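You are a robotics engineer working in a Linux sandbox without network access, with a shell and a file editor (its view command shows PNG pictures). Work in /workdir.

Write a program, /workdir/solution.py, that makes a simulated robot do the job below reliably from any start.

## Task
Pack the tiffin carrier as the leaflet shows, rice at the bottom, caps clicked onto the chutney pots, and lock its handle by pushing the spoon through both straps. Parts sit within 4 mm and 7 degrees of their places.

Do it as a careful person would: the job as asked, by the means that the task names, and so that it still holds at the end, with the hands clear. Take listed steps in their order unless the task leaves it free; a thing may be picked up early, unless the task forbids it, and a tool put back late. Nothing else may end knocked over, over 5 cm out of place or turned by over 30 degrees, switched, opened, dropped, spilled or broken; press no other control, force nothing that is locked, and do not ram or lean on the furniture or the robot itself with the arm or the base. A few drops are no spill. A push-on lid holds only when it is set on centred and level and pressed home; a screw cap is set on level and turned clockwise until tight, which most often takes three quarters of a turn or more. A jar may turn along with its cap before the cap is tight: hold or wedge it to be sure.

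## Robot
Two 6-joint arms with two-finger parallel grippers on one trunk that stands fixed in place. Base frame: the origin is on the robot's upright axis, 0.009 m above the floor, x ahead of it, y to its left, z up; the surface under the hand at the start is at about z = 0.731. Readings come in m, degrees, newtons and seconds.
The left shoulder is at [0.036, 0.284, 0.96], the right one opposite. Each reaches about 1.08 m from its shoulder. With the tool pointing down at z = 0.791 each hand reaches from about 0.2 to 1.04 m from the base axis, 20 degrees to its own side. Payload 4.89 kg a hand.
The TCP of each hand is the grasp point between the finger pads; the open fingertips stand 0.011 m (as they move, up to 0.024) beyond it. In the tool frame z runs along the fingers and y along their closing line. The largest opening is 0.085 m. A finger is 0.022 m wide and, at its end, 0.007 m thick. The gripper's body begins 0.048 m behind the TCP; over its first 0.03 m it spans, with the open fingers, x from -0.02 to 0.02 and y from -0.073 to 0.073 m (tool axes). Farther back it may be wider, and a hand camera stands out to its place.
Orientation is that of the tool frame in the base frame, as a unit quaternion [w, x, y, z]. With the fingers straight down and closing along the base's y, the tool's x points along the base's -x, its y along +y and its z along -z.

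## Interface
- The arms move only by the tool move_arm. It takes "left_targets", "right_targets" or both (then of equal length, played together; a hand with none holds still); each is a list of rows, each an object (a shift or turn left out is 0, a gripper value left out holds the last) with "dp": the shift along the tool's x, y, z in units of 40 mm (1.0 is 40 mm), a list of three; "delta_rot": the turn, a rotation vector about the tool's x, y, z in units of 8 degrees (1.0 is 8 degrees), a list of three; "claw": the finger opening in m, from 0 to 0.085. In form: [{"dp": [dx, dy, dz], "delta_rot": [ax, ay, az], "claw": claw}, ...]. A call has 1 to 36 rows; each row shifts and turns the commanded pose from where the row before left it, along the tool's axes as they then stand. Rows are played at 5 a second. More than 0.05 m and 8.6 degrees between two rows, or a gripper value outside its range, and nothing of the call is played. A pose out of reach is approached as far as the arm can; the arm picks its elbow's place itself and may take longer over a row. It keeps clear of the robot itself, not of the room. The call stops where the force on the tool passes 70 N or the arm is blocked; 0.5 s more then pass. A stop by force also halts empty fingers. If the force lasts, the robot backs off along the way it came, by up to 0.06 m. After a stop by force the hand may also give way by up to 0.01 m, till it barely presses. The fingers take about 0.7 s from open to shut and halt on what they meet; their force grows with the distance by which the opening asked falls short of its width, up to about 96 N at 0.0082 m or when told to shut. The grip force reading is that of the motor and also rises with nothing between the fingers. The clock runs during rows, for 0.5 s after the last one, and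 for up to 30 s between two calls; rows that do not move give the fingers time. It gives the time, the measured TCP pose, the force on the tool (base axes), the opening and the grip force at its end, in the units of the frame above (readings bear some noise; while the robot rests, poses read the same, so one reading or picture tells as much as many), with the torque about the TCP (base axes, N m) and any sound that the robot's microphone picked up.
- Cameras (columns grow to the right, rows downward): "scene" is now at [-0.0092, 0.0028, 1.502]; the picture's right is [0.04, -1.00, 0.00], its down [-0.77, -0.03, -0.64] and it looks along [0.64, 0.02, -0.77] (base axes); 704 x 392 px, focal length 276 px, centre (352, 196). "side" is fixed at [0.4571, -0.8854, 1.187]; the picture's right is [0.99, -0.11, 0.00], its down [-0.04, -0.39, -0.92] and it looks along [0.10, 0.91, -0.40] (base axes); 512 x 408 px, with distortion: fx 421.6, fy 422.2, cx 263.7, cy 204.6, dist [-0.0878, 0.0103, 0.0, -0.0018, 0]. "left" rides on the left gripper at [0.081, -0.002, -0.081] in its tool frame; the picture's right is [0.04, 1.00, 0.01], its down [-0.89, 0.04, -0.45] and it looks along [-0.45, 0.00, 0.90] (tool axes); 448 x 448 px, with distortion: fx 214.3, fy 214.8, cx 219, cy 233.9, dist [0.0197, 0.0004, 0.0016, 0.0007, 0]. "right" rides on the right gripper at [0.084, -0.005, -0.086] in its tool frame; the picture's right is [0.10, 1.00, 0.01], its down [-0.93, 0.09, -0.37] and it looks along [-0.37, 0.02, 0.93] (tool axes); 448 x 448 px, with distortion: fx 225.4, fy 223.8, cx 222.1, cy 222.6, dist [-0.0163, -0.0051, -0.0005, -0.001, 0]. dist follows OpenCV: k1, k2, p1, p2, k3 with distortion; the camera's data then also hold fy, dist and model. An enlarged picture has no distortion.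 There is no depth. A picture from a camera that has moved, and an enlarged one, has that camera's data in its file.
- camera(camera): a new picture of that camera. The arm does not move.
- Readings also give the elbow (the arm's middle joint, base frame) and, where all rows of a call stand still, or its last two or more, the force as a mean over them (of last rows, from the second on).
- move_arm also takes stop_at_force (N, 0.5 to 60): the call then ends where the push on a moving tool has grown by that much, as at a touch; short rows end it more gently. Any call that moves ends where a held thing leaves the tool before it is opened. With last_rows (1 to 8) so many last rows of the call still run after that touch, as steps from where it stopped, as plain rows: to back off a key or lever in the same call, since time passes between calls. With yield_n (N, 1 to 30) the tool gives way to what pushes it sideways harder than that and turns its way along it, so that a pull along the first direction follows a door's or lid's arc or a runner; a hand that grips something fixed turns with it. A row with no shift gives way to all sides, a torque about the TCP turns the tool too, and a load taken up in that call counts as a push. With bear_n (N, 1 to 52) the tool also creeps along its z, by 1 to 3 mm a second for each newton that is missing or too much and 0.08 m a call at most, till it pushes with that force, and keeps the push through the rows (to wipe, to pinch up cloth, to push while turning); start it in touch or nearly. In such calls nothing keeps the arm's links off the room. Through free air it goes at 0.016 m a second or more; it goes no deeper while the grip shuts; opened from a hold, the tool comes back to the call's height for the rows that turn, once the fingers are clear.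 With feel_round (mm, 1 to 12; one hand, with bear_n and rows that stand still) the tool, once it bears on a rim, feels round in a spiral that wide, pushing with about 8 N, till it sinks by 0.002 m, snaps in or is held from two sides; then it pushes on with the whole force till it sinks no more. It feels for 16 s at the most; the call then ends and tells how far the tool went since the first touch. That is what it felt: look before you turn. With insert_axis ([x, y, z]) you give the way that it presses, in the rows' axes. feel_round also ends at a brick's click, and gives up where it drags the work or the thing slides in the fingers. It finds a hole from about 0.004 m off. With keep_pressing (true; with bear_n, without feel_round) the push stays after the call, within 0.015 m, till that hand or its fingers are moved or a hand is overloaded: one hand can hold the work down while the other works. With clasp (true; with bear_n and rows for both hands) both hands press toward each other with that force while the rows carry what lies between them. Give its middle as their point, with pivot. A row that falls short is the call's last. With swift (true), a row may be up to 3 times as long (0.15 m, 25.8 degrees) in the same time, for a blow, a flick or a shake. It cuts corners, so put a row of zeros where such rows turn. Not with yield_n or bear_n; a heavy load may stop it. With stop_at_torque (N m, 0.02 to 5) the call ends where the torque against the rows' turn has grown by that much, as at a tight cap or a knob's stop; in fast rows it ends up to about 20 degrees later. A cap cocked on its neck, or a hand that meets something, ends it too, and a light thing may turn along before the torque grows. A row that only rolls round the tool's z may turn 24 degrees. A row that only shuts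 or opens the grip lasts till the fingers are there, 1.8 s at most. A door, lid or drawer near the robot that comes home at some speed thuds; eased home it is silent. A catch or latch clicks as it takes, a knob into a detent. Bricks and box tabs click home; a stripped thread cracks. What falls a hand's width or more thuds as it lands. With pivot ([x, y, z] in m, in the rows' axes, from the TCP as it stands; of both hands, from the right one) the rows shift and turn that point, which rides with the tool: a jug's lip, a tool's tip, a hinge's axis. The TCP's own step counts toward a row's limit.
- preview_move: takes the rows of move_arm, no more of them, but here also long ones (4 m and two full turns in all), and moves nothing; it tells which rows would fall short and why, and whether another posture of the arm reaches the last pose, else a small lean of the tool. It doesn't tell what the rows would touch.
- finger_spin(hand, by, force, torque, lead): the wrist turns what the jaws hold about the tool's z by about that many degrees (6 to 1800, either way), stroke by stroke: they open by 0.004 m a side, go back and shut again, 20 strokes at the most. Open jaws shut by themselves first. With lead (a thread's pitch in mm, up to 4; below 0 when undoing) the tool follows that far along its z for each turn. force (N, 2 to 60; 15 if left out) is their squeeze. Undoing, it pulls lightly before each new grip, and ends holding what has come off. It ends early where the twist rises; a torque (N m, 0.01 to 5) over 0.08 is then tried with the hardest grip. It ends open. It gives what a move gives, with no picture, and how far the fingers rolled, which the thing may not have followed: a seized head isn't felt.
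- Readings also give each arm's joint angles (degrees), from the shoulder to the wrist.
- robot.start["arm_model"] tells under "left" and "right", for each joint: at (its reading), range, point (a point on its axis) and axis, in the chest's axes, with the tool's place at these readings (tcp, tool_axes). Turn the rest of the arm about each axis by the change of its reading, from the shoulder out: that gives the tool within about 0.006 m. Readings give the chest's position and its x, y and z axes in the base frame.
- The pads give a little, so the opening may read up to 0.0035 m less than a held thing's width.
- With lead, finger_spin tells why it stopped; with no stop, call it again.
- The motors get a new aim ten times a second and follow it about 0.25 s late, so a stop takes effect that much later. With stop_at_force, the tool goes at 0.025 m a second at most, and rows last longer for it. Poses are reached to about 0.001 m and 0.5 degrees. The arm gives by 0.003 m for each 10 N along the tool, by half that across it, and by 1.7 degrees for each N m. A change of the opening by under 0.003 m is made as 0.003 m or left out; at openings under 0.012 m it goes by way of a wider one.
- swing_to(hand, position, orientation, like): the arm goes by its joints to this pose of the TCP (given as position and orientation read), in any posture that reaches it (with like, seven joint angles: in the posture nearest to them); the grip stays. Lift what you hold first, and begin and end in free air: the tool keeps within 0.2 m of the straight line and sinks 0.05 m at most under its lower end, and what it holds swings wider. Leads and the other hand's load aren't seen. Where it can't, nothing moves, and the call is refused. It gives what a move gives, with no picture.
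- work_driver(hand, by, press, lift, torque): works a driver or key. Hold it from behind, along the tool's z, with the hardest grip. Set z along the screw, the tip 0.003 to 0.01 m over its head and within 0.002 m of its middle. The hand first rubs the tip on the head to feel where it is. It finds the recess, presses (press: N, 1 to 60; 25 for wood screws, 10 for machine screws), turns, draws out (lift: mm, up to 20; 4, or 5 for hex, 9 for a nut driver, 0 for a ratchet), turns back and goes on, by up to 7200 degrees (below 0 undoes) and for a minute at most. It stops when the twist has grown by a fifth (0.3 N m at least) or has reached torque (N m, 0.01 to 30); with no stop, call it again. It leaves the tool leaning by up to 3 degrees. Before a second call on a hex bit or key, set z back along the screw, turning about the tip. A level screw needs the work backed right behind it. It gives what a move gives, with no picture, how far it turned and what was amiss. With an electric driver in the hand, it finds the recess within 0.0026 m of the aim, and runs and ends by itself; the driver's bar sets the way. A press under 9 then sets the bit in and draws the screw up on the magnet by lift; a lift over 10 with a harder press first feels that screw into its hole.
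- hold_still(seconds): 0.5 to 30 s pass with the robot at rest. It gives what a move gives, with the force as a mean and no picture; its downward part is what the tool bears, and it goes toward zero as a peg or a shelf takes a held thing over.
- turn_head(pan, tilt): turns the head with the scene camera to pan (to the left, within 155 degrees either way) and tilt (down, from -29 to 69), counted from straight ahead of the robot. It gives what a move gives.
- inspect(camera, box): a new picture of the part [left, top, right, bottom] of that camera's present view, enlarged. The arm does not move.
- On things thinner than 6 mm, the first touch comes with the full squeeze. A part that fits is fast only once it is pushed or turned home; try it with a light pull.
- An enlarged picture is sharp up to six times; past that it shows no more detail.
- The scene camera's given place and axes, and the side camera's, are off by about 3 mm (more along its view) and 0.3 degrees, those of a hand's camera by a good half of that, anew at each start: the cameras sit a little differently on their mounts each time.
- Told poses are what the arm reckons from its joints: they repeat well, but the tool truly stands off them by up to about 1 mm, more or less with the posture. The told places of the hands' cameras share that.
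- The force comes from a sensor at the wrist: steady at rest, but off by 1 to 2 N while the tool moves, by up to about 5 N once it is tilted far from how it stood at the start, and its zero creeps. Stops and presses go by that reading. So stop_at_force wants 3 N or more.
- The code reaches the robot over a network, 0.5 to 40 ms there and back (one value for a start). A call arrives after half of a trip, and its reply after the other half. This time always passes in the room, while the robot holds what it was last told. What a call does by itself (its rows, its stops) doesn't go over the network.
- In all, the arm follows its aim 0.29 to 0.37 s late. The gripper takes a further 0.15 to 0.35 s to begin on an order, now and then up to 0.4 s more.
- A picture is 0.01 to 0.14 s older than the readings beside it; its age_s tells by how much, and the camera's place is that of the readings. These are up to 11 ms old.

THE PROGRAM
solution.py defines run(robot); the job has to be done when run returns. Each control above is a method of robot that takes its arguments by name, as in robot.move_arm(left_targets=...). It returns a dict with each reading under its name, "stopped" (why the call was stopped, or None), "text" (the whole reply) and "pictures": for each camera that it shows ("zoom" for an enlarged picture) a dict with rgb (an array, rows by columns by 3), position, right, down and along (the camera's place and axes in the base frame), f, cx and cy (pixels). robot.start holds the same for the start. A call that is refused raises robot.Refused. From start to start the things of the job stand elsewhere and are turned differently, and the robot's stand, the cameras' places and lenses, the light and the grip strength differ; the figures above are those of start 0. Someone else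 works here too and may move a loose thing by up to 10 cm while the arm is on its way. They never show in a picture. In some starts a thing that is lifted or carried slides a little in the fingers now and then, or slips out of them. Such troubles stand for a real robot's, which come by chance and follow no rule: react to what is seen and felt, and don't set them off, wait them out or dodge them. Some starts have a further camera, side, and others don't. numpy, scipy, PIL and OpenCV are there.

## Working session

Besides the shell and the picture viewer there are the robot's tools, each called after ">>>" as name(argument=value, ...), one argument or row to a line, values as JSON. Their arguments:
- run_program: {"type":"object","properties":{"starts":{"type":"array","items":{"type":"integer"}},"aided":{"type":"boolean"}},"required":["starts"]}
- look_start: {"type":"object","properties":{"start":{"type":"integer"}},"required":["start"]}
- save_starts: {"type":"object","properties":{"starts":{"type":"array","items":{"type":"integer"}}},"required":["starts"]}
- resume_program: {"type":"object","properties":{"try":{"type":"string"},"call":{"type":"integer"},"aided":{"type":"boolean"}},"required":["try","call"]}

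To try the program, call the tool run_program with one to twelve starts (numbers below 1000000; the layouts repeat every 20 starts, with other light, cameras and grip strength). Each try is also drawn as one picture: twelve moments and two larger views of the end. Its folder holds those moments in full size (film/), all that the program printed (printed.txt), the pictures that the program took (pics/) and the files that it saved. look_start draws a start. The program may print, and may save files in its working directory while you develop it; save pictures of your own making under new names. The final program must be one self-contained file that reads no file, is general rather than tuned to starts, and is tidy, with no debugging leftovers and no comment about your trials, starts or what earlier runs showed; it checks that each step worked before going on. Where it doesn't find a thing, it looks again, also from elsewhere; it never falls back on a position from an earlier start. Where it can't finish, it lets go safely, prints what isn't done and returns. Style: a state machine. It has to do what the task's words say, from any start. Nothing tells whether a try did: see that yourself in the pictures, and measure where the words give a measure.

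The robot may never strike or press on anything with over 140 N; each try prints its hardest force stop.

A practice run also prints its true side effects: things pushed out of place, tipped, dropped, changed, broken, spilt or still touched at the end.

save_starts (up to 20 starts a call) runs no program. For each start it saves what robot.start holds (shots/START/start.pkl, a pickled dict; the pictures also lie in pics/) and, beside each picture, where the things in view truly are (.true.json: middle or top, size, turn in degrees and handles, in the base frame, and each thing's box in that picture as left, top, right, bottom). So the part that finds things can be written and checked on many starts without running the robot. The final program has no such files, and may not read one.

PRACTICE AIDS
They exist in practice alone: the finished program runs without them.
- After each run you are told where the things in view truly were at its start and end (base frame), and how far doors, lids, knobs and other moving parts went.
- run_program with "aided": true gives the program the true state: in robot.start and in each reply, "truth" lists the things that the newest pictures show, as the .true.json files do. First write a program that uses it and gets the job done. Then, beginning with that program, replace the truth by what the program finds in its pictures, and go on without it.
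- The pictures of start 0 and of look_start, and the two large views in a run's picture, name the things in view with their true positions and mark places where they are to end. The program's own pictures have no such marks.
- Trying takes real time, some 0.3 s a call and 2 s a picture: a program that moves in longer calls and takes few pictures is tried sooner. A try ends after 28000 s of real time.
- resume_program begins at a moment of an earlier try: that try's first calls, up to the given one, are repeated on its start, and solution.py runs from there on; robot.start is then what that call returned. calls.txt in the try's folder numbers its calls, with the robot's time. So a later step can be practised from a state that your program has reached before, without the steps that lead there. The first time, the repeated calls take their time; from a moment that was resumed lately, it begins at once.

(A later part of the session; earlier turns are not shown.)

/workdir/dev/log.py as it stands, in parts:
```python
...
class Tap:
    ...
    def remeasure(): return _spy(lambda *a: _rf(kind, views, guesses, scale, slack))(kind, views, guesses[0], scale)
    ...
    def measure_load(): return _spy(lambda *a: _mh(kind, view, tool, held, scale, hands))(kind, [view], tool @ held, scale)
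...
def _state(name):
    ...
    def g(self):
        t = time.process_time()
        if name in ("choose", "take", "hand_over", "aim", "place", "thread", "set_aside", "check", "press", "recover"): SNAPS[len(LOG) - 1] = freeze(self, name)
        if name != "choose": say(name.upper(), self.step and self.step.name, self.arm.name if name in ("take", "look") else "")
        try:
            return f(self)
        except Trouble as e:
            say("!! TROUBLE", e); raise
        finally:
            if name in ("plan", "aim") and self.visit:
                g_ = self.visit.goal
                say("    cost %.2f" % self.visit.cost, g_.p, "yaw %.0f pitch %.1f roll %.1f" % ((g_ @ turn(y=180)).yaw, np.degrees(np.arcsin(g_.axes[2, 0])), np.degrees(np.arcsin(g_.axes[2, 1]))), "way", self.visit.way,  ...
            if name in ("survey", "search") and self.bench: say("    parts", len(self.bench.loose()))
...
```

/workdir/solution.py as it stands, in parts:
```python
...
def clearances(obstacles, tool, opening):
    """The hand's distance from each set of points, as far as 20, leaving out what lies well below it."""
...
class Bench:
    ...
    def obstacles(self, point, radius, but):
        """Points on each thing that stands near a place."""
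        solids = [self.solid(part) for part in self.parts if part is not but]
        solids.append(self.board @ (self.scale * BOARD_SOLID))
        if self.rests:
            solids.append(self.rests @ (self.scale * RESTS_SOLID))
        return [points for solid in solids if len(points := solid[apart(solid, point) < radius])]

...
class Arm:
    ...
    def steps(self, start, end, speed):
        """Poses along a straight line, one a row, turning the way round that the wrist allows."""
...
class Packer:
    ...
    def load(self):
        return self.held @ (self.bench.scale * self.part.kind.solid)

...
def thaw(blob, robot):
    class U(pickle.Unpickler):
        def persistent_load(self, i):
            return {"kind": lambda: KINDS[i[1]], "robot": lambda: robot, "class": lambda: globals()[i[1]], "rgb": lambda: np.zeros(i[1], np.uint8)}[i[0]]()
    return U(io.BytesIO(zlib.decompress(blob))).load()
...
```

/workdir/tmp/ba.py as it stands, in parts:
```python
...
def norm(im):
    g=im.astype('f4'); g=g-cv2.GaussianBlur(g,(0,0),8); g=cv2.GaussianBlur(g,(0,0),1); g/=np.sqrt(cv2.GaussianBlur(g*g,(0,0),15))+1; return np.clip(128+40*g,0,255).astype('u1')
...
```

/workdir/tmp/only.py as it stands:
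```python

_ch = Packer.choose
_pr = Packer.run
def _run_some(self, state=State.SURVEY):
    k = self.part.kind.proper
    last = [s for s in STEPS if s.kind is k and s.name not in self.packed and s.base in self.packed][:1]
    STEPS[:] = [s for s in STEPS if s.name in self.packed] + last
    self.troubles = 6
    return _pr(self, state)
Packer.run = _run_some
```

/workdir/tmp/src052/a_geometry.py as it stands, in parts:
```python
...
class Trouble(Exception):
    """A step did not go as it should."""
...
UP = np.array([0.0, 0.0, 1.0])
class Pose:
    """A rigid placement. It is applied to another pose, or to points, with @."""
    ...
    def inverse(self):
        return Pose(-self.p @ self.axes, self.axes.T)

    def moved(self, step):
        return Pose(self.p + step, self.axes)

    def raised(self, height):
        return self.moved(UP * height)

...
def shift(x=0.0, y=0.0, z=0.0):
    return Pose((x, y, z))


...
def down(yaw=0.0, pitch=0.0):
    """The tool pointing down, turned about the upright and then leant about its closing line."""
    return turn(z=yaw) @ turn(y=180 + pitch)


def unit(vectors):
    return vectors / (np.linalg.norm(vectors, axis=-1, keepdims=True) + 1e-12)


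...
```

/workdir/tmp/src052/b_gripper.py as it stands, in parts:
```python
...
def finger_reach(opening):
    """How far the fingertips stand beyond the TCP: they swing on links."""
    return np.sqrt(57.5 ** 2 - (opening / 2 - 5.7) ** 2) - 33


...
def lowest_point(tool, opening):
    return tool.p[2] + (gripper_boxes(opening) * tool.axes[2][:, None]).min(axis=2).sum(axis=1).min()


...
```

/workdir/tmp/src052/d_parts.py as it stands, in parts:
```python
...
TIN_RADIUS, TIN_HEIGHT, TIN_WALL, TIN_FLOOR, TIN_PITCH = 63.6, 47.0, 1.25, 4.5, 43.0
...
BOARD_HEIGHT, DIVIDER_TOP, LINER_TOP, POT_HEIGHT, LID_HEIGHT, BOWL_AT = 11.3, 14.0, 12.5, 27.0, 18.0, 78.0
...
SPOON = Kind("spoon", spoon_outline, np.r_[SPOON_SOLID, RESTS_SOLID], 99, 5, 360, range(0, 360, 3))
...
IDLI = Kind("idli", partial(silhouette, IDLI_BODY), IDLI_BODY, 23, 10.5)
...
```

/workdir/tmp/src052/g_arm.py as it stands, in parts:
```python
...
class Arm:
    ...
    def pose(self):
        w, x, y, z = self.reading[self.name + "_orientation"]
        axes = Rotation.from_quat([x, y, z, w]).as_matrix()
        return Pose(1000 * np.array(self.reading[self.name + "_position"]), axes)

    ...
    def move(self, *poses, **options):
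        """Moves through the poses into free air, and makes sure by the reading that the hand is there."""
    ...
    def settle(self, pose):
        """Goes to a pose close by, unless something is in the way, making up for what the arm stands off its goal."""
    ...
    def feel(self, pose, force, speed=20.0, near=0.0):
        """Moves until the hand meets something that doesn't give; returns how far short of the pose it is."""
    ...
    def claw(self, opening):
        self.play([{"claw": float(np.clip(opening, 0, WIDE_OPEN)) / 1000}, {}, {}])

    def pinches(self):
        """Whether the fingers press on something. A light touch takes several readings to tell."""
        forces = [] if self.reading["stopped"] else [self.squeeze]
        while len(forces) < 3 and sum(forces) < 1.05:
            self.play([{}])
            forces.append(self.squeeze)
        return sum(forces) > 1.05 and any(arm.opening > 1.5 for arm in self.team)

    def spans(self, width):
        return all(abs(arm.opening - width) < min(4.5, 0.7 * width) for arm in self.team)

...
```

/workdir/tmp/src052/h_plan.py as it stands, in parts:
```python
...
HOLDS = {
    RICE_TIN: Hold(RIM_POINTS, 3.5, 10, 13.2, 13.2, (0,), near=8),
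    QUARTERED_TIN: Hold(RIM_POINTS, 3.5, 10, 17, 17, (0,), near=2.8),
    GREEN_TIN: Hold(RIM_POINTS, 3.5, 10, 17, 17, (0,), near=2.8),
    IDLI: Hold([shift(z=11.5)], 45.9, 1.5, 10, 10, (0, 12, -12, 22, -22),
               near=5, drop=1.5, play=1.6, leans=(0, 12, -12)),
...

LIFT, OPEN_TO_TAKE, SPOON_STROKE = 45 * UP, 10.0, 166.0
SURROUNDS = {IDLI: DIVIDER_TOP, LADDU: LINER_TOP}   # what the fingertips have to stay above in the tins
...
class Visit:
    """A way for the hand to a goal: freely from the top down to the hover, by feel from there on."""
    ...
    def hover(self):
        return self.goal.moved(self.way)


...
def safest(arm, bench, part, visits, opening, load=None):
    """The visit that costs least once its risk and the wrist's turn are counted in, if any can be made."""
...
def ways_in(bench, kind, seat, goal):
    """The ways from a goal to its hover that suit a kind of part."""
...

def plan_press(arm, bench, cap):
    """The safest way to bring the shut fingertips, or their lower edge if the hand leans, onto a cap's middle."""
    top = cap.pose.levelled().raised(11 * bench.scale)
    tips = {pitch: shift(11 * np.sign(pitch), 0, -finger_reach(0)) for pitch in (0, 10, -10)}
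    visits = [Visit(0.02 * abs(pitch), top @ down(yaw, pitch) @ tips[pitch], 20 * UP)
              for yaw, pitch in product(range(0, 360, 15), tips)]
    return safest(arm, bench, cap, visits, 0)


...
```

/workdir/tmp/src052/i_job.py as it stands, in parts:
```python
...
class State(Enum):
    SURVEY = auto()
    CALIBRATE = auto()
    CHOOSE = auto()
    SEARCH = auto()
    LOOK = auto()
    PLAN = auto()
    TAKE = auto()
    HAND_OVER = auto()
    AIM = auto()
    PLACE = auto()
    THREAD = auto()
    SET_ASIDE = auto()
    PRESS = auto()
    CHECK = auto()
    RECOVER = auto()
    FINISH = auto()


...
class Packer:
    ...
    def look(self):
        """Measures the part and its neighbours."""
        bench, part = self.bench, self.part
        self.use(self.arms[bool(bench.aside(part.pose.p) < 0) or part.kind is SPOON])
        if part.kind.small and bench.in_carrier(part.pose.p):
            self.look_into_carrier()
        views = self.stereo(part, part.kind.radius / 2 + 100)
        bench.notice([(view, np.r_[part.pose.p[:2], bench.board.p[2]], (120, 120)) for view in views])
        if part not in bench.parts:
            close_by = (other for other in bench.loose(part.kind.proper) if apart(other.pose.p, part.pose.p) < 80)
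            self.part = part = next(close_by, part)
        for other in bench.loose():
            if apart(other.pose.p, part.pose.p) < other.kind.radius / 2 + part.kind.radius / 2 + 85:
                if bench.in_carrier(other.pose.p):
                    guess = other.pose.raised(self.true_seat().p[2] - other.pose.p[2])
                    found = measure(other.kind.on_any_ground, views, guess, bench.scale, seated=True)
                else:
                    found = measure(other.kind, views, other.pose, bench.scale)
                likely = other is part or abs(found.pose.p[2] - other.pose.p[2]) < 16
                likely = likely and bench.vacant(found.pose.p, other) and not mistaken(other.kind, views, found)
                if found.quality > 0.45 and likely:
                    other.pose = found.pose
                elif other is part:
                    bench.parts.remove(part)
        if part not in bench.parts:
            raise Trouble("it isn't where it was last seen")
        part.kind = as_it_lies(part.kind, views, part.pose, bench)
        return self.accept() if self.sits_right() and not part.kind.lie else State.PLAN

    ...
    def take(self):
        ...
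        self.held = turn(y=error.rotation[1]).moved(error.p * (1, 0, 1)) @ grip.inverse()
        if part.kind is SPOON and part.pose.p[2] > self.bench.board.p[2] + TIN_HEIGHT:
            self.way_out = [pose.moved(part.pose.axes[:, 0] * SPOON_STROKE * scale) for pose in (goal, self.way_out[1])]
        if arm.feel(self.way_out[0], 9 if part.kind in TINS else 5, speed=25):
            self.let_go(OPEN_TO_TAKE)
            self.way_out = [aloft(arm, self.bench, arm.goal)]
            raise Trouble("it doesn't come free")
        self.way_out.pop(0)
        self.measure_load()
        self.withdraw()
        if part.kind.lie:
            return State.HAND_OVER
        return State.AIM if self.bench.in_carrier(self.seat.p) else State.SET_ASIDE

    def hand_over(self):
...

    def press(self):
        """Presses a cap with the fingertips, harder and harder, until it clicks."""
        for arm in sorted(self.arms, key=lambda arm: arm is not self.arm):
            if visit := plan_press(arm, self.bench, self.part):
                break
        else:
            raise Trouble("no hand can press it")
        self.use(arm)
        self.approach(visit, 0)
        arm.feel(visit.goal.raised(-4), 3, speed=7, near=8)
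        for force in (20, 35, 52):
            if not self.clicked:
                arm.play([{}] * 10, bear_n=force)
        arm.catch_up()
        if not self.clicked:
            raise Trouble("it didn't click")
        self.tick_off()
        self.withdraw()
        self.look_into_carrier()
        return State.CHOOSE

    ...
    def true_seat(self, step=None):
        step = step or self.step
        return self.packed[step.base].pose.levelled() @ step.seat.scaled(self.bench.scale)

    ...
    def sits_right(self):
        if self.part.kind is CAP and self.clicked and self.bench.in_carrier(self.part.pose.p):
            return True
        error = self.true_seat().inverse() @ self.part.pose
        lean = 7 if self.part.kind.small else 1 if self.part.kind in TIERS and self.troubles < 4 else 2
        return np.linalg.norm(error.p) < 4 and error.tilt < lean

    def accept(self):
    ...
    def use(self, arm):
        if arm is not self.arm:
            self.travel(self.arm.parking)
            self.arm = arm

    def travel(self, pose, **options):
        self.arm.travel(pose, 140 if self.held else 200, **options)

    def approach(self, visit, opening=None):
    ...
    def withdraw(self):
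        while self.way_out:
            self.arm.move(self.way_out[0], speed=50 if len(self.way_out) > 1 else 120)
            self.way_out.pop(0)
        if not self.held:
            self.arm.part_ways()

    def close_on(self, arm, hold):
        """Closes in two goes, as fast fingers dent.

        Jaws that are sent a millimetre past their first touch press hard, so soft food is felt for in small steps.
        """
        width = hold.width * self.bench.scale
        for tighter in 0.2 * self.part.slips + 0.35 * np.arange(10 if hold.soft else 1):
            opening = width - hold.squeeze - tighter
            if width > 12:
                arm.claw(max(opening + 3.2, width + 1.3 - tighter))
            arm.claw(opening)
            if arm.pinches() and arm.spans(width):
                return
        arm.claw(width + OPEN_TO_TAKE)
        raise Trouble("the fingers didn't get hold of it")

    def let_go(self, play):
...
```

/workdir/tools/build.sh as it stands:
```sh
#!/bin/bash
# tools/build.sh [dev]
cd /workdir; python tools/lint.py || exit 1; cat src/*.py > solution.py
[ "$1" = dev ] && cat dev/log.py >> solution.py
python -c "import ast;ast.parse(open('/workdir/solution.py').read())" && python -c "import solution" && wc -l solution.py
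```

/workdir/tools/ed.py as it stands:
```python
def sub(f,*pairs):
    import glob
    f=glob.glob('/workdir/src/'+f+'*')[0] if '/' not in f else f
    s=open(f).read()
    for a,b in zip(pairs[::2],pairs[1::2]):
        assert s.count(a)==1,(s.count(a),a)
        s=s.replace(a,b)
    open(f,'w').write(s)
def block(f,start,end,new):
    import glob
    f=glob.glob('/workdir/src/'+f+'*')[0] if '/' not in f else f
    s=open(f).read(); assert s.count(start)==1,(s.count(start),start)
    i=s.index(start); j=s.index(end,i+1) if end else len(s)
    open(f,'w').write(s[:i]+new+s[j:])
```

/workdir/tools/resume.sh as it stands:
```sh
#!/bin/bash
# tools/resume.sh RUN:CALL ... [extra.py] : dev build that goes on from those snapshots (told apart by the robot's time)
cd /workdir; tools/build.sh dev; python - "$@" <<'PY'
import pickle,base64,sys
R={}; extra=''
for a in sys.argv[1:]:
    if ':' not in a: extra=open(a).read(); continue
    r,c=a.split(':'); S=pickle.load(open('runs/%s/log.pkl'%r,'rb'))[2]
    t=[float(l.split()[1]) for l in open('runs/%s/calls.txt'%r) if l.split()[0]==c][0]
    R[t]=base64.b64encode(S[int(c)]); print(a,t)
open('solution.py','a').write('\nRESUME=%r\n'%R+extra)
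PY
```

```bash
cd /workdir && cat tools/k.py; python tools/k.py 052 | cut -c1-220; python tools/k.py 049 | cut -c1-220; python tools/e.py 049 051 052 | cut -c1-200
```

```text
# python tools/k.py RUNGLOB : true positions of the stack (along, across straps; vs. first frame pose) whenever they change
import sys; sys.path.insert(0,'/workdir/tools')
from d import *
np.set_printoptions(precision=1)
for r in sorted(glob.glob('/workdir/runs/'+sys.argv[1]+'*')):
    L=pickle.load(open(r+'/log.pkl','rb')); fr=None; last={}; print(r[14:]); cur=''
    for n,F in enumerate(L[1]):
        if F['kind']=='frame': fr=Pose(*F['pose'])
        if not fr: continue
        if F['who']=='take': cur=F['kind']
        now={kind_of(t['name']).name[:5]:(fr.inverse()@tpose(t).p)[:2] for t in F['truth'] or [] if kind_of(t['name']) in (*TINS,LID,HANDLE) and t['size'][0]<.26 and apart(tpose(t).p,fr.p)<9 and tpose(t).p[2]<fr.p[2]+170}
        if F['kind']=='straps' and F['quality']>.5: now['strap']=(fr.inverse()@F['pose'][0])[:2]
        ch=[k for k in now if k not in last or apart(now[k],last[k])>1]
        if ch: print('  #%d %s(%s)'%(n,F['who'][:5],cur),*['%s %s'%(k,now[k]) for k in ch]); last.update({k:now[k] for k in ch})
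052_start140
  #10 check(rice tin) rice  [1.3 0.3]
  #17 remea(quartered tin) strap [-0.9 -0.1]
  #19 check(quartered tin) quart [-0.7  0.4]
  #26 remea(idli) strap [ 1.2 -0.1]
  #29 remea(idli) strap [-0.1 -0.5]
  #36 remea(idli) strap [0.8 0.1]
  #38 remea(idli) quart [-0.7 -1.6]
  #46 remea(idli) strap [ 0.5 -0.9]
  #56 remea(idli) strap [ 1.8 -0.8]
  #59 remea(idli) strap [ 0.  -0.5]
  #69 check(green tin) rice  [ 1.3 -0.7] green [-0.7 -1.6]
  #90 remea(pot) strap [ 0.6 -1.7]
  #101 remea(cap) quart [-0.7 -0.6] green [-1.7  0.4]
  #112 remea(cap) quart [ 0.3 -1.7] green [-1.7 -0.6]
  #121 remea(laddu) strap [-0.1 -0.8]
  #124 remea(laddu) strap [ 0.7 -1.6]
  #143 check(lid) lid [-1.7  0.4]
  #151 check(handle) handl [ 1.3 -1.7]
  #159 measu(spoon) rice  [ 1.3 -1.7]
052_start142
  #10 check(rice tin) rice  [0.8 0.4]
  #18 remea(quartered tin) strap [0.  0.3]
  #20 check(quartered tin) quart [-0.1  0.3]
  #71 check(green tin) green [0.8 0.4]
  #89 remea(pot) strap [0.8 1. ]
  #114 remea(cap) green [ 1.9 -0.5]
  #133 remea(laddu) strap [-0.2 -0.5]
  #143 remea(lid) strap [0.9 0.4]
  #145 check(lid) lid [ 0.9 -0.6]
  #158 check(handle) handl [0.8 0.4]
052_start162
  #10 check(rice tin) rice  [-0.4 -0.1]
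  #18 remea(quartered tin) strap [-0.2 -0.1]
  #20 check(quartered tin) quart [-1.4 -0.1]
  #27 remea(idli) strap [ 0.9 -0.1]
  #40 remea(idli) quart [-1.3 -1.1]
  #41 remea(idli) strap [-0.  -0.7]
  #74 remea(green tin) strap [-1.1  0.1]
  #76 check(green tin) green [-2.3 -1.2]
  #126 remea(laddu) strap [ 0.5 -0.7]
  #148 remea(lid) strap [-0.7 -0.4]
  #150 check(lid) lid [-3.3 -1.2]
  #156 remea(handle) strap [0.1 0.7]
  #158 check(handle) handl [-1.4 -0.1]
052_start163
  #10 check(rice tin) rice  [-0.1 -0.6]
  #18 check(quartered tin) quart [-1.2 -1.4]
  #25 remea(idli) strap [-0.2 -0.5]
  #70 check(green tin) green [1.  0.3]
  #111 remea(cap) rice  [-0.2 -1.5] green [-0.1 -0.6]
  #144 check(lid) lid [0.  0.4]
  #152 check(handle) handl [-1.1 -0.5]
052_start164
  #14 check(rice tin) rice  [0.6 1.2]
  #24 check(quartered tin) rice  [0.7 0.2] quart [1.7 0.3]
  #31 remea(idli) strap [ 0.2 -0.3]
  #74 remea(green tin) strap [-0.8  0.1]
  #76 check(green tin) green [1.7 0.3]
  #86 remea(pot) strap [-0.2 -0.7]
  #151 check(lid) lid [ 1.8 -0.6]
  #159 check(handle) handl [ 0.9 -0.8]
  #168 measu(spoon) rice  [1.7 0.3] quart [ 2.8 -0.5] green [ 2.8 -0.5] lid [ 2.8 -0.5] handl [1.7 0.3]
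  #169 measu(spoon) rice  [2.7 0.5]
052_start165
  #11 check(rice tin) rice  [-0.5  0.2]
  #19 check(quartered tin) quart [-1.5  0.1]
  #26 remea(idli) strap [-0.3  0.3]
  #39 remea(idli) quart [-0.4 -0.8]
  #70 check(green tin) green [-1.3 -1.9]
  #88 remea(pot) strap [ 0.1 -0.6]
  #120 remea(laddu) strap [-0.9 -0.4]
  #144 check(lid) lid [-2.3 -2. ]
  #152 check(handle) handl [-0.4 -0.8]
052_start166
  #12 check(rice tin) rice  [ 0.5 -0.6]
  #19 remea(quartered tin) strap [-0.9 -0. ]
  #21 check(quartered tin) quart [-0.4 -1.6]
  #71 check(green tin) green [-1.5 -0.7]
  #143 remea(lid) strap [-0.7 -1.1]
  #145 check(lid) lid [-0.4 -2.6]
  #153 check(handle) handl [-1.5 -0.7]
052_start167
  #9 check(rice tin) rice  [-0.3  0.1]
  #19 check(quartered tin) quart [0.7 0.1]
  #25 remea(idli) strap [ 0.3 -0.2]
  #70 check(green tin) green [0.7 0.1]
  #113 measu(cap) green [0.8 1.1]
  #128 remea(cap) rice  [-0.3 -0.9] quart [ 0.7 -0.9]
  #137 remea(laddu) strap [-1.3 -0.5]
  #148 remea(laddu) strap [-0.  -0.6]
  #160 check(lid) lid [-0.3  0.1]
  #168 check(handle) handl [-0.3  0.1]
052_start168
  #10 check(rice tin) rice  [-0.1 -0. ]
  #17 remea(quartered tin) strap [0.7 0.3]
  #19 check(quartered tin) quart [-1.1  0. ]
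  #26 remea(idli) strap [-0.4 -0.1]
  #71 check(green tin) green [-1.2 -1. ]
  #143 check(lid) lid [-1.3 -2. ]
  #151 check(handle) handl [-0.2 -1. ]
052_start169
  #9 check(rice tin) rice  [ 0.7 -0.8]
  #18 check(quartered tin) quart [ 1.8 -1.7]
  #24 remea(idli) strap [ 0.2 -0.6]
  #73 measu(green tin) green [2.6 0.4]
  #75 measu(green tin) green [2.5 1.4]
  #76 check(green tin) green [2.6 0.4]
  #86 check(green tin) green [ 2.8 -1.6]
  #160 check(lid) lid [ 2.9 -2.6]
  #168 check(handle) handl [ 0.7 -0.8]
049_start104
  #10 check(rice tin) rice  [-0.6 -0.2]
  #18 remea(quartered tin) strap [-0.3 -0.1]
  #20 check(quartered tin) quart [ 0.5 -1.1]
  #40 remea(idli) quart [-0.5 -1.2]
  #72 check(green tin) green [-0.5 -1.2]
  #105 remea(cap) quart [ 0.6 -2.1] green [ 0.6 -2.1]
  #135 remea(laddu) strap [-0.1 -1.3]
  #147 check(lid) lid [-0.4 -2.2]
  #155 check(handle) handl [-0.6 -0.2]
049_start120
  #17 check(rice tin) rice  [ 2.5 -1.2]
  #26 check(quartered tin) quart [ 1.5 -1.2]
  #32 remea(idli) strap [ 2.3 -1.2]
  #35 remea(idli) strap [-0.1 -1.1]
  #42 remea(idli) strap [ 0.7 -2. ]
  #44 remea(idli) quart [ 1.5 -2.2]
  #53 remea(idli) strap [-0.2 -1.3]
  #76 measu(green tin) green [-0.5 -2.1]
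  #77 check(green tin) green [ 1.5 -2.2]
  #87 measu(pot) rice  [ 2.5 -2.2]
  #89 remea(pot) strap [ 0.5 -2.3]
  #96 remea(pot) strap [-0.2 -1.5]
  #108 remea(cap) strap [ 0.7 -1.1]
  #111 remea(cap) strap [-0.  -1.9]
  #113 remea(cap) rice  [ 2.5 -1.2]
  #129 remea(cap) rice  [ 1.5 -2.2]
  #141 remea(laddu) strap [-1.6 -2.5]
  #148 remea(laddu) strap [-0.4 -2.1]
  #160 check(lid) lid [ 2.4 -4.2]
  #166 remea(handle) strap [ 0.9 -3.1]
  #168 check(handle) handl [-0.5 -2.1]
049_start140
  #10 measu(rice tin) rice  [ 1.2 -1.8]
  #11 measu(rice tin) rice  [ 2.2 -1.8]
  #12 measu(rice tin) rice  [1.3 1.2]
  #13 measu(rice tin) rice  [-0.7 -0.7]
  #14 measu(rice tin) rice  [ 0.2 -1.8]
  #15 measu(rice tin) rice  [ 3.3 -0.9]
  #16 measu(rice tin) rice  [2.3 1.2]
  #17 measu(rice tin) rice  [ 0.3 -0.8]
  #19 measu(rice tin) rice  [-0.7  0.3]
  #20 measu(rice tin) rice  [-1.7 -0.7]
  #21 measu(rice tin) rice  [ 0.2 -2.8]
  #22 measu(rice tin) rice  [ 3.3 -0.9]
  #26 measu(rice tin) rice  [ 1.  -0.8]
  #27 measu(rice tin) rice  [-0.  -0.8]
  #28 measu(rice tin) rice  [ 2.  -0.9]
  #29 measu(rice tin) rice  [1.1 1.2]
  #30 measu(rice tin) rice  [-0.  -0.8]
  #31 measu(rice tin) rice  [-0.1 -2.8]
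  #32 measu(rice tin) rice  [ 3.  -0.9]
  #33 measu(rice tin) rice  [2.1 1.1]
  #34 measu(rice tin) rice  [0.1 2.2]
  #35 measu(rice tin) rice  [-1.9  1.3]
  #36 measu(rice tin) rice  [-3.  -0.7]
  #37 measu(rice tin) rice  [-2.1 -2.7]
  #38 measu(rice tin) rice  [-0.2 -3.8]
  #42 measu(rice tin) rice  [ 0.3 -1. ]
  #44 measu(rice tin) rice  [ 2.3 -1.2]
  #45 measu(rice tin) rice  [0.5 0.9]
  #46 measu(rice tin) rice  [-0.7 -1. ]
  #47 measu(rice tin) rice  [ 0.3 -2. ]
  #48 measu(rice tin) rice  [ 3.3 -1.2]
  #49 measu(rice tin) rice  [2.5 0.8]
  #50 measu(rice tin) rice  [0.5 1.9]
  #51 measu(rice tin) rice  [-1.5  1.1]
  #52 measu(rice tin) rice  [-2.7 -0.9]
  #53 measu(rice tin) rice  [-1.8 -2.9]
  #54 measu(rice tin) rice  [ 0.2 -3. ]
  #61 measu(rice tin) rice  [ 0.3 -0.4]
  #64 measu(rice tin) rice  [0.5 1.6]
  #65 measu(rice tin) rice  [-1.7 -0.2]
  #66 measu(rice tin) rice  [ 0.3 -1.4]
  #67 measu(rice tin) rice  [ 3.3 -0.5]
  #68 measu(rice tin) rice  [2.4 1.5]
  #69 measu(rice tin) rice  [0.5 2.6]
  #70 measu(rice tin) rice  [-1.5  1.8]
  #71 measu(rice tin) rice  [-2.6  0.8]
  #72 measu(rice tin) rice  [-1.8 -2.2]
  #73 measu(rice tin) rice  [ 0.2 -2.4]
  #77 measu(rice tin) rice  [ 1.1 -0.3]
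  #78 measu(rice tin) rice  [2.2 0.6]
  #79 measu(rice tin) rice  [0.2 1.7]
  #80 measu(rice tin) rice  [-0.9 -0.2]
  #81 measu(rice tin) rice  [ 0.1 -1.3]
  #82 measu(rice tin) rice  [ 3.1 -0.5]
  #83 measu(rice tin) rice  [2.2 1.6]
  #84 measu(rice tin) rice  [1.3 2.7]
  #85 measu(rice tin) rice  [-1.8  1.8]
  #86 measu(rice tin) rice  [-1.9 -0.2]
  #87 measu(rice tin) rice  [-1.  -2.2]
  #88 measu(rice tin) rice  [ 0.9 -3.3]
  #89 measu(rice tin) rice  [ 2.  -2.4]
  #96 check(rice tin) rice  [ 1.1 -0.5]
  #105 check(quartered tin) quart [-0.8  0.6]
  #112 remea(idli) strap [0.7 0.1]
  #115 remea(idli) strap [-0.4  0.7]
  #158 measu(green tin) green [-0.9 -0.4]
  #159 check(green tin) green [ 1.1 -0.5]
  #170 remea(pot) strap [0.7 0.5]
  #180 remea(pot) strap [ 0.3 -0.4]
  #189 remea(cap) strap [0.9 0.6]
  #191 remea(cap) green [0.2 0.6]
  #211 remea(laddu) strap [-0.3  0.7]
  #231 remea(lid) strap [0.8 0.5]
  #233 check(lid) lid [0.2 0.6]
  #241 check(handle) handl [1.2 0.5]
049_start141
  #9 check(rice tin) rice  [ 0.7 -0.5]
  #19 check(quartered tin) quart [ 0.6 -1.5]
  #26 remea(idli) strap [ 1.5 -0.1]
  #29 remea(idli) strap [ 0.5 -1.1]
  #38 remea(idli) quart [ 0.6 -2.4]
  #73 check(green tin) green [ 0.6 -2.4]
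  #136 remea(laddu) strap [ 1.4 -1.8]
  #148 check(lid) lid [ 0.6 -2.4]
  #156 check(handle) handl [ 1.6 -1.5]
049_start142
  #10 check(rice tin) rice  [ 1.  -0.8]
  #18 remea(quartered tin) strap [ 0.5 -0. ]
  #20 check(quartered tin) quart [-1.1  0.1]
  #69 remea(green tin) strap [1.6 0.9]
  #71 check(green tin) green [0.9 0.2]
  #78 remea(pot) strap [0.7 0.4]
  #80 remea(pot) green [0.9 1.2]
  #103 remea(cap) green [0.9 0.2]
  #114 remea(cap) quart [-0.  -0.8]
  #133 remea(laddu) strap [-0.2 -0.5]
  #143 remea(lid) strap [0.8 0.3]
  #145 check(lid) lid [-0.1  1.2]
  #151 remea(handle) strap [ 1.8 -0.2]
  #153 measu(handle) rice  [ 0.1 -1.8] green [-1.1  0.1] lid [-1.1  0.1] handl [-3. -1.]
  #156 remea(handle) strap [ 0.8 -0.6]
  #157 measu(handle) handl [-7.1 -0.3]
  #160 measu(handle) rice  [ 2.1 -2.7] quart [ 1.1 -2.8] green [ 1.1 -2.8] lid [ 1.1 -1.8]
  #161 remea(handle) strap [ 2.2 -1.5]
  #169 check(handle) handl [ 0.1 -1.8]
049_start143
  #22 check(rice tin) rice  [ 1.5 -1. ]
  #30 check(quartered tin) quart [ 1.5 -1. ]
  #37 remea(idli) strap [-0.7 -0.3]
  #49 remea(idli) strap [ 0.4 -0.5]
  #59 remea(idli) strap [-0.6 -1. ]
  #82 check(green tin) quart [ 1.3 -3. ] green [ 2.4 -2.1]
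  #91 measu(pot) quart [ 2.3 -3.1]
  #115 remea(cap) strap [ 0. -2.]
  #162 check(lid) lid [ 2.4 -2.1]
  #173 remea(handle) strap [-1.4 -1.8]
  #175 check(handle) handl [-0.6 -1.8]
049_start144
  #10 check(rice tin) rice  [-0.4  0.3]
  #20 check(quartered tin) quart [0.6 0.4]
  #27 remea(idli) strap [-0.5 -1.2]
  #70 remea(green tin) strap [ 0.6 -1.1]
  #72 check(green tin) green [1.6 0.5]
  #82 remea(pot) strap [-0.7 -0.1]
  #135 remea(laddu) strap [-0.  -1.1]
  #147 check(lid) lid [ 0.7 -0.6]
  #155 check(handle) handl [-1.3 -0.8]
  #164 measu(spoon) rice  [ 0.7 -0.6] handl [-0.4  0.3]
049_start145
  #11 check(rice tin) rice  [0.5 0. ]
  #19 check(quartered tin) quart [-0.5 -0.1]
  #26 remea(idli) strap [0.3 0. ]
  #29 remea(idli) strap [-0.8 -0.2]
  #70 check(green tin) green [-0.6  0.9]
  #88 remea(pot) strap [0.2 0.3]
  #110 measu(cap) quart [0.5 0. ]
  #146 check(lid) lid [0.5 0. ]
  #154 check(handle) handl [0.5 0. ]
049_start146
  #12 check(rice tin) rice  [-0.5  0. ]
  #19 remea(quartered tin) strap [-0.9  0.1]
  #21 check(quartered tin) quart [1.5 0. ]
  #28 remea(idli) strap [ 0.3 -0.2]
  #31 remea(idli) strap [-0.6 -1.1]
  #41 remea(idli) quart [ 0.5 -2. ]
  #49 remea(idli) strap [ 0.2 -0.3]
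  #71 check(green tin) green [0.5 0. ]
  #133 remea(laddu) strap [ 1.2 -0.5]
  #136 remea(laddu) strap [-0.3 -1.1]
  #145 check(lid) lid [-0.5 -1. ]
  #151 remea(handle) strap [ 0.8 -0.1]
  #153 check(handle) handl [-1.5  0. ]
049_start147
  #9 check(rice tin) rice  [-0.6 -0.5]
  #19 check(quartered tin) quart [-1.6 -0.5]
  #25 remea(idli) strap [-0.2 -0.3]
  #70 check(green tin) green [-0.6 -1.5]
  #123 remea(laddu) strap [-0.7 -1.2]
  #132 remea(laddu) strap [ 0.6 -0.7]
  #144 check(lid) lid [-0.6 -1.5]
  #150 remea(handle) strap [-0.7 -0.9]
  #152 check(handle) handl [-0.6 -0.5]
049_start148
  #10 check(rice tin) rice  [-0.1 -0.2]
  #19 check(quartered tin) quart [-0.2 -2.2]
  #27 remea(idli) strap [ 0.2 -1.4]
  #40 remea(idli) rice  [-0.2 -2.2]
  #71 check(green tin) green [-0.3 -3.2]
  #80 remea(pot) strap [ 0.1 -3.1]
  #82 remea(pot) quart [-0.3 -4.2]
  #104 remea(cap) quart [-0.3 -3.2]
  #115 remea(cap) rice  [ 0.7 -3.3]
  #146 check(lid) lid [ 0.7 -4.3]
  #154 check(handle) handl [-0.2 -2.2]
049_start149
  #9 check(rice tin) rice  [-0.5 -0.5]
  #22 check(quartered tin) quart [-0.5 -0.5]
  #28 remea(idli) strap [1.  0.1]
  #62 remea(idli) strap [-0.5 -0.8]
  #65 remea(idli) strap [ 0.5 -0.1]
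  #74 check(green tin) green [-0.5 -0.5]
  #116 remea(cap) quart [-0.4 -1.5] green [-0.4 -1.5]
  #147 check(lid) lid [-1.4 -1.6]
  #155 check(handle) handl [ 0.5 -0.4]
  #176 measu(spoon) rice  [ 1.6 -1.3] quart [ 1.6 -1.3] lid [ 0.6 -1.4] handl [ 1.5 -0.3]
  #183 measu(spoon) green [ 1.6 -1.3]
  #184 measu(spoon) green [ 0.6 -1.4]
049_start104 quar 1.4 idli 2.8/1.4/1.4/0.9 gree 1.4 pot 0.8/1.3 ladd 1.6/1.1 lid 1.0 hand 1.0 spoo 1.6
049_start120 quar 1.0 idli 1.3/1.7/0.6/3.5 gree 1.0 pot 1.2/0.9 ladd 1.8/1.6 lid 2.2 hand 2.0 spoo 1.6
049_start140 quar 2.0 idli 1.8/1.9/1.0/1.8 gree 2.2 pot 1.6/0.9 ladd 1.8/1.4 lid 1.4 hand 1.0 spoo 1.1
049_start141 quar 1.4 idli 2.8/1.0/2.2/1.0 gree 1.0 pot 1.3/0.9 ladd 0.6/1.8 lid 1.0 hand 1.0 spoo 0.4
049_start142 quar 0.0 idli 2.6/0.4/2.5/1.4 gree 1.0 pot 1.7/1.3 ladd 0.7/2.2 lid 1.4 hand 2.2 spoo 4.0
049_start143 quar 1.4 idli 1.2/2.6/0.6/2.5 gree 1.0 pot 1.1/1.3 ladd 1.1/1.2 lid 1.0 hand 2.0 spoo 1.5
049_start144 quar 1.4 idli 2.9/3.1/1.9/1.6 gree 1.0 pot 2.0/1.2 ladd 1.5/0.6 lid 1.0 hand 1.4 spoo 0.7
049_start145 quar 0.0 idli 2.6/1.4/0.8/0.5 gree 1.4 pot 1.2/1.8 ladd 0.8/2.6 lid 0.0 hand 0.0 spoo 0.7
049_start146 quar 2.0 idli 2.1/3.2/1.3/1.3 gree 0.0 pot 0.4/0.4 ladd 1.0/1.0 lid 1.4 hand 2.0 spoo 0.6
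049_start147 quar 0.0 idli 3.3/2.4/1.1/3.3 gree 1.0 pot 1.4/0.9 ladd 1.8/0.7 lid 1.0 hand 0.0 spoo 1.4
049_start148 quar 1.0 idli 1.0/2.6/2.1/2.9 gree 0.0 pot 1.3/0.7 ladd 3.0/1.8 lid 1.0 hand 1.4 spoo 2.2
049_start149 quar 0.0 idli 2.1/1.5/2.9/1.4 gree 1.0 pot 1.6/0.7 ladd 1.3/0.9 lid 1.0 hand 2.0 spoo 4.1
051_start160 quar 1.0 idli 1.3/1.7/2.6/2.7 gree 1.0 pot 1.5/1.6 ladd 1.3/1.0 lid 2.2 hand 1.0 spoo 0.3
051_start161 quar 1.4 idli 3.0/2.1/2.4/1.1 gree 1.4 pot 2.2/1.2 ladd 0.9/2.7 lid 0.0 hand 2.0 spoo 1.6
052_start140 quar 1.0 idli 1.1/1.1/2.2/2.4 gree 3.2 pot 1.3/1.7 ladd 0.6/0.6 lid 3.6 hand 0.0 spoo 1.9
052_start142 quar 1.0 idli 2.5/3.7/2.5/0.4 gree 1.0 pot 0.5/1.7 ladd 2.5/1.1 lid 0.0 hand 1.0 spoo 1.4
052_start162 quar 1.4 idli 2.7/4.6/1.9/1.8 gree 2.2 pot 0.8/0.8 ladd 1.2/1.7 lid 3.2 hand 1.0 spoo 1.5
052_start163 quar 0.0 idli 1.3/2.3/3.2/0.6 gree 1.0 pot 0.9/1.3 ladd 1.9/0.9 lid 2.0 hand 1.4 spoo 0.5
052_start164 quar 1.4 idli 1.4/1.9/1.9/1.5 gree 1.4 pot 0.5/0.9 ladd 0.3/1.5 lid 1.4 hand 1.0 spoo 1.0
052_start165 quar 1.0 idli 1.2/0.8/0.9/1.3 gree 1.0 pot 0.9/1.2 ladd 1.5/0.6 lid 2.2 hand 0.0 spoo 2.2
052_start166 quar 1.4 idli 1.6/0.6/1.6/1.5 gree 2.2 pot 1.3/1.4 ladd 0.4/1.3 lid 2.2 hand 2.0 spoo 1.6
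052_start167 quar 1.0 idli 1.0/1.9/2.2/2.0 gree 2.2 pot 1.4/1.2 ladd 0.9/0.6 lid 1.0 hand 1.0 spoo 2.0
052_start168 quar 1.4 idli 0.7/1.7/1.2/1.7 gree 1.4 pot 1.0/1.6 ladd 2.5/2.9 lid 2.2 hand 1.0 spoo 1.8
052_start169 quar 2.2 idli 1.4/0.6/2.9/2.8 gree 2.2 pot 1.6/0.7 ladd 0.3/1.1 lid 2.8 hand 0.0 spoo 2.1
quartered tin 24 [1.2 1.8 2.1 2.2]
idli 96 [1.7 2.9 3.3 4.6]
green tin 24 [1.  2.2 2.5 3.2]
pot 48 [1.2 1.7 1.9 2.2]
laddu 48 [1.2 2.5 2.8 3. ]
lid 24 [1.4 2.7 3.3 3.6]
handle 24 [1.  2.  2.1 2.2]
spoon 24 [1.5 2.2 4.  4.1]
```

```bash
cd /workdir && cat > tmp/p1.py <<'EOF'
import sys; sys.path.insert(0,'/workdir/tools')
from ed import *
sub('i_',
'''            if arm.pinches() and arm.spans(width):
                return
''','''            if arm.pinches() and arm.spans(width):
                if arm.squeeze < 10 and not hold.soft:
                    arm.claw(opening - 3.2)
                return
''',
'''        self.measure_load()
        self.remeasure(base, views)
''','''        self.measure_load()
        before = base.pose
        self.remeasure(base, views)
        if self.part.kind is SPOON:     # these views run along the handle and tell little about it lengthwise
            base.pose = base.pose @ shift(x=(base.pose.inverse() @ before).p[0])
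''',
'''    PRESS = auto()
''','''    NUDGE = auto()
    PRESS = auto()
''',
'''        bench, part = self.bench, self.part
        pairs = [self.arms''','''        bench, part = self.bench, self.part
        if part.kind is IDLI and part.pose.tilt < 7 and np.linalg.norm(part.pose.p - self.true_seat().p) < 8:
            return State.NUDGE
        pairs = [self.arms''',
'''    def press(self):
        """Presses a cap with the fingertips, harder and harder, until it clicks."""
        for arm in sorted(self.arms, key=lambda arm: arm is not self.arm):
            if visit := plan_press(arm, self.bench, self.part):
                break
        else:
            raise Trouble("no hand can press it")
        self.use(arm)
        self.approach(visit, 0)
''','''    def nudge(self):
        """Brings the open fingers down round an idli that has bounced off its seat, and pushes it back with one pad."""
        part, seat = self.part, self.true_seat()
        arm, visit = self.hand_for(partial(plan_nudge, seat=seat))
        self.approach(visit, HOLDS[IDLI].width * self.bench.scale + 2 * NUDGE_PLAY)
        arm.settle(visit.hover)
        if arm.feel(visit.goal, 3, speed=7, near=1) > 1:
            raise Trouble("the fingers met something")
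        push = visit.goal.axes[:, 1] * (visit.goal.axes[:, 1] @ (seat.p - part.pose.p))
        arm.feel(visit.goal.moved(push + (NUDGE_PLAY + 0.5) * unit(push)), 3, speed=5)
        arm.move(visit.goal.moved(push), speed=10)
        self.way_out[0] = visit.hover.moved(push)
        self.withdraw()
        return State.CHECK

    def press(self):
        """Presses a cap with the fingertips, harder and harder, until it clicks."""
        arm, visit = self.hand_for(plan_press)
        self.approach(visit, 0)
''',
'''    def travel(self, pose, **options):
''','''    def hand_for(self, planner):
        """Puts to work the first hand for which a planner finds a way to the part; gives the hand and that way."""
        for arm in self.arm, self.arm.other:
            if visit := planner(arm, self.bench, self.part):
                self.use(arm)
                return arm, visit
        raise Trouble("no hand can get at it")

    def travel(self, pose, **options):
''',
'''        return np.linalg.norm(error.p) < 4 and error.tilt < lean
''','''        offset = 3 if self.part.kind is IDLI and self.troubles < 4 else 4
        return np.linalg.norm(error.p) < offset and error.tilt < lean
''')
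sub('h_',
'LIFT, OPEN_TO_TAKE, SPOON_STROKE = 45 * UP, 10.0, 166.0','LIFT, OPEN_TO_TAKE, NUDGE_PLAY, SPOON_STROKE = 45 * UP, 10.0, 2.0, 166.0',
'''def plan_press(arm''','''def plan_nudge(arm, bench, idli, seat):
    """The safest way to bring the fingertips down beside an idli, just above the dividers and in line with its seat."""
    opening, visits = HOLDS[IDLI].width * bench.scale + 2 * NUDGE_PLAY, []
    floor = seat.p[2] + bench.scale * (DIVIDER_TOP - TIN_FLOOR) + 2.2
    for yaw, pitch in product(range(0, 360, 15), (0, 12, -12)):
        tool = Pose(idli.pose.p, seat.axes) @ down(yaw, pitch) @ shift(z=-finger_reach(opening))
        tool = tool.raised(floor - lowest_point(tool, opening))
        miss = np.cross(tool.axes[:, 1], seat.p - idli.pose.p)[2]
        visits += [Visit(0.08 * miss ** 2, tool, way) for way in ways_in(bench, IDLI, seat, tool)]
    return safest(arm, bench, idli, visits, opening)


def plan_press(arm''')
EOF
python tmp/p1.py && sed -i 's/"set_aside", "check", "press", "recover")/"set_aside", "check", "press", "nudge", "recover")/' dev/log.py && bash tools/build.sh dev; cat tools/d.py | head -40
```

```text
2295 solution.py
import sys,pickle,glob,fnmatch,json,types
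import numpy as np,cv2
np.set_printoptions(precision=2,suppress=True,linewidth=200)
for _f in sorted(glob.glob('/workdir/src/*.py')): exec(compile(open(_f).read(),_f,'exec'))
def data(run):
    return pickle.load(open(run+'/data.pkl','rb'))
def mkview(e,corr=Pose()):
    return View(e['pic'],corr,e['tool'] and Pose(*e['tool']),e['opening'])
def sheet(ims,cols,out='/workdir/tmp/a.png',k=1):
    if k!=1: ims=[cv2.resize(i,None,fx=k,fy=k,interpolation=cv2.INTER_AREA) for i in ims]
    rows=[ims[i:i+cols] for i in range(0,len(ims),cols)]
    W=max(sum(i.shape[1] for i in r) for r in rows); Hh=sum(max(i.shape[0] for i in r) for r in rows)
    M=np.zeros((Hh,W,3),np.uint8); y=0
    for r in rows:
        x=0
        for i in r: M[y:y+i.shape[0],x:x+i.shape[1]]=i if i.ndim==3 else i[...,None]; x+=i.shape[1]
        y+=max(i.shape[0] for i in r)
    cv2.imwrite(out,M[...,::-1])
def label(im,t):
    im=np.ascontiguousarray(im).copy(); cv2.putText(im,str(t),(3,16),0,0.55,(255,255,0),1); return im
def kind_of(name):
    for k,K in (('rice','RICE_TIN'),('quartered','QUARTERED_TIN'),('green','GREEN_TIN'),('frame','FRAME'),('idli','IDLI'),('chutney','POT'),('cap','CAP'),('laddu','LADDU'),('lid','LID'),('handle','HANDLE'),('spoon','SPOON')):
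        if k in name: return globals()[K]
def tpose(t): return turn(z=t.get('yaw',0)).moved(1000*np.array(t['centre'])-(0,0,500*t['size'][2]))
def draw(v,kind,pose,scale,k=1,col=(0,255,0),im=None):
    im=cv2.resize(v.rgb,None,fx=k,fy=k,interpolation=cv2.INTER_CUBIC) if im is None else im
    o=kind.seen(pose,scale,v.pose.p); vis=v.shows(o.points)
    for u,s in zip((v.pixels(o.points)+.5)*k-.5,vis):
        if abs(u).max()<5000: cv2.circle(im,(int(round(u[0])),int(round(u[1]))),1,col if s else (255,0,0),-1)
    return im
RUNS=sorted(glob.glob('/workdir/runs/01[67]_*'),key=lambda r:r[-1])
def things_of(D):
    out={}
    for e in D:
        for t in e['truth'] or []:
            if t['size'][0]<.25: out[t['name'],tuple(np.round(t['centre'],2))]=t
    return list(out.values())
CAL=pickle.load(open('/workdir/tmp/cal.pkl','rb'))
def cview(r,e): return mkview(e,Pose(*CAL[r[-1],e['cam']][:2]) if e['cam']!='scene' else Pose())
CAL0=pickle.load(open('/workdir/tmp/cal0.pkl','rb'))
```

```bash
cd /workdir && cat > tmp/n1.py <<'EOF'
import sys,glob,pickle,time
sys.path.insert(0,'/workdir')
import solution as S
from solution import *
tot=0;ok=0
for r in sorted(glob.glob('/workdir/runs/052_*')):
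    L=pickle.load(open(r+'/log.pkl','rb')); out=[]
    for c,b in L[2].items():
        P,name=thaw(b,None)
        if name!='check' or P.part.kind is not IDLI: continue
        seat=P.true_seat()
        for dr,dt in ((1,3),(2,-5)):
            P.part.pose=seat@shift(dr,dt,0)
            for a in (P.arm,P.arm.other):
                v=plan_nudge(a,P.bench,P.part,seat)
                if v: break
            tot+=1
            if v:
                ok+=1
                obs=P.bench.obstacles(v.goal.p,220,P.part); op=45.9*P.bench.scale+4
                gap=min(clearances(obs,p,op).min() for p in a.steps(v.top,v.hover,50)+a.steps(v.hover,v.goal,30))
                out.append('%.1f/%.1f/%d'%(abs(np.cross(v.goal.axes[:,1],seat.p-P.part.pose.p)[2]),gap,round(np.degrees(np.arcsin(v.goal.axes[2,0])))))
            else: out.append('--')
    print(r[-3:],*out)
print(ok,tot)
EOF
python tmp/n1.py
```

```text
140 1.0/3.6/-12 2.0/1.2/-12 1.7/1.3/12 2.0/1.5/-12 1.0/3.3/12 2.0/2.0/12 1.0/3.3/-12 2.0/1.4/-12
142 1.0/3.4/-12 3.2/1.5/12 1.7/1.2/12 2.0/1.4/12 1.0/3.1/12 2.0/1.9/12 1.0/3.1/-12 2.0/1.3/-12
162 1.0/3.5/-12 2.0/1.0/-12 1.7/1.2/12 2.0/1.4/12 1.0/3.0/12 2.0/1.9/12 1.0/3.2/-12 2.0/1.3/-12
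163 1.0/3.8/-12 2.0/1.4/-12 1.7/1.4/12 2.0/1.7/-12 1.0/3.5/12 2.0/2.2/12 1.0/2.2/-12 2.0/1.7/-12
164 1.0/4.1/-12 2.0/1.7/-12 1.7/1.6/12 2.0/2.0/12 1.0/3.8/-12 2.0/2.1/-12 1.0/3.9/-12 2.0/2.0/-12
165 1.0/4.1/-12 2.0/1.6/-12 1.7/1.6/12 2.0/1.9/12 1.0/3.7/12 2.0/2.4/12 1.0/3.8/12 2.0/1.9/12
166 1.0/4.1/12 2.0/1.7/12 1.7/1.6/12 2.0/1.9/12 1.0/3.8/12 2.0/2.4/12 1.0/3.9/12 2.0/2.0/12
167 1.0/4.8/-12 2.0/2.6/-12 1.7/2.2/12 2.0/2.7/12 1.0/4.7/12 2.0/3.0/12 1.0/4.8/12 2.0/2.9/12
168 1.0/3.8/12 2.0/1.4/12 1.7/1.4/12 2.0/1.7/12 1.0/3.5/12 2.0/2.2/12 1.0/3.6/-12 2.0/1.7/-12
169 1.0/4.9/-12 2.0/2.6/-12 1.7/2.2/12 2.0/2.7/12 1.0/3.9/12 2.0/2.7/12 1.0/4.8/12 2.0/2.9/12
80 80
```

```bash
cd /workdir && sed -i 's/gap=min(clearances(obs,p,op).min() for p in a.steps(v.top,v.hover,50)+a.steps(v.hover,v.goal,30))/gap=min(clearances(obs,p,op).min() for p in a.steps(v.top,v.hover,50)); G=np.min([clearances(obs,p,op) for p in a.steps(v.hover,v.goal,30)],axis=0); r.endswith("162") and print(G[G<8], [len(obs[i]) for i in np.where(G<8)[0]], v.way)/' tmp/n1.py && python tmp/n1.py
```

```text
140 1.0/9.7/-12 2.0/6.1/-12 1.7/13.9/12 2.0/10.3/-12 1.0/11.9/12 2.0/8.4/12 1.0/8.5/-12 2.0/9.0/-12
142 1.0/9.5/-12 3.2/9.7/12 1.7/16.8/12 2.0/10.4/12 1.0/9.6/12 2.0/7.5/12 1.0/9.5/-12 2.0/9.9/-12
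[4.5 3.5] [1078, 1037] [-3.5  3.9 49.7]
[2.1 1. ] [1078, 1037] [-3.5  3.9 49.7]
[1.2] [1037] [ 0.  0. 50.]
[4.8 1.4 4.6] [1078, 1037, 480] [-3.9 -3.5 49.7]
[6.  3.1 3. ] [1078, 1037, 480] [ 3.5 -3.9 49.7]
[4.3 1.9 2.9] [1078, 1037, 480] [ 3.5 -3.9 49.7]
[3.7 3.2 3.8 5.1] [1078, 1037, 480, 480] [ 3.9  3.5 49.7]
[2.7 1.3 5.9 4.8] [1078, 1037, 480, 480] [ 3.9  3.5 49.7]
162 1.0/9.7/-12 2.0/5.8/-12 1.7/13.2/12 2.0/10.0/12 1.0/11.3/12 2.0/8.0/12 1.0/8.1/-12 2.0/7.9/-12
163 1.0/9.3/-12 2.0/7.1/-12 1.7/17.2/12 2.0/8.5/-12 1.0/10.7/12 2.0/7.6/12 1.0/9.6/-12 2.0/9.5/-12
164 1.0/11.3/-12 2.0/9.7/-12 1.7/15.7/12 2.0/8.0/12 1.0/9.1/-12 2.0/5.9/-12 1.0/11.5/-12 2.0/10.8/-12
165 1.0/9.5/-12 2.0/7.2/-12 1.7/13.8/12 2.0/10.3/12 1.0/11.6/12 2.0/8.1/12 1.0/9.8/12 2.0/9.8/12
166 1.0/10.0/12 2.0/8.3/12 1.7/17.0/12 2.0/8.3/12 1.0/10.7/12 2.0/7.5/12 1.0/10.6/12 2.0/10.4/12
167 1.0/10.7/-12 2.0/9.2/-12 1.7/13.3/12 2.0/9.5/12 1.0/10.3/12 2.0/8.2/12 1.0/12.3/12 2.0/11.5/12
168 1.0/11.0/12 2.0/7.6/12 1.7/18.0/12 2.0/9.3/12 1.0/6.6/12 2.0/8.6/12 1.0/8.2/-12 2.0/8.5/-12
169 1.0/11.4/-12 2.0/10.3/-12 1.7/11.8/12 2.0/8.5/12 1.0/3.9/12 2.0/2.9/12 1.0/12.8/12 2.0/12.0/12
80 80
```

```bash
cd /workdir && sed 's/self.troubles = 6/self.troubles = 0/' tmp/only.py > tmp/only0.py && tools/resume.sh 052_start162:274 tmp/only0.py
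```

```text
2295 solution.py
052_start162:274 529.6
```

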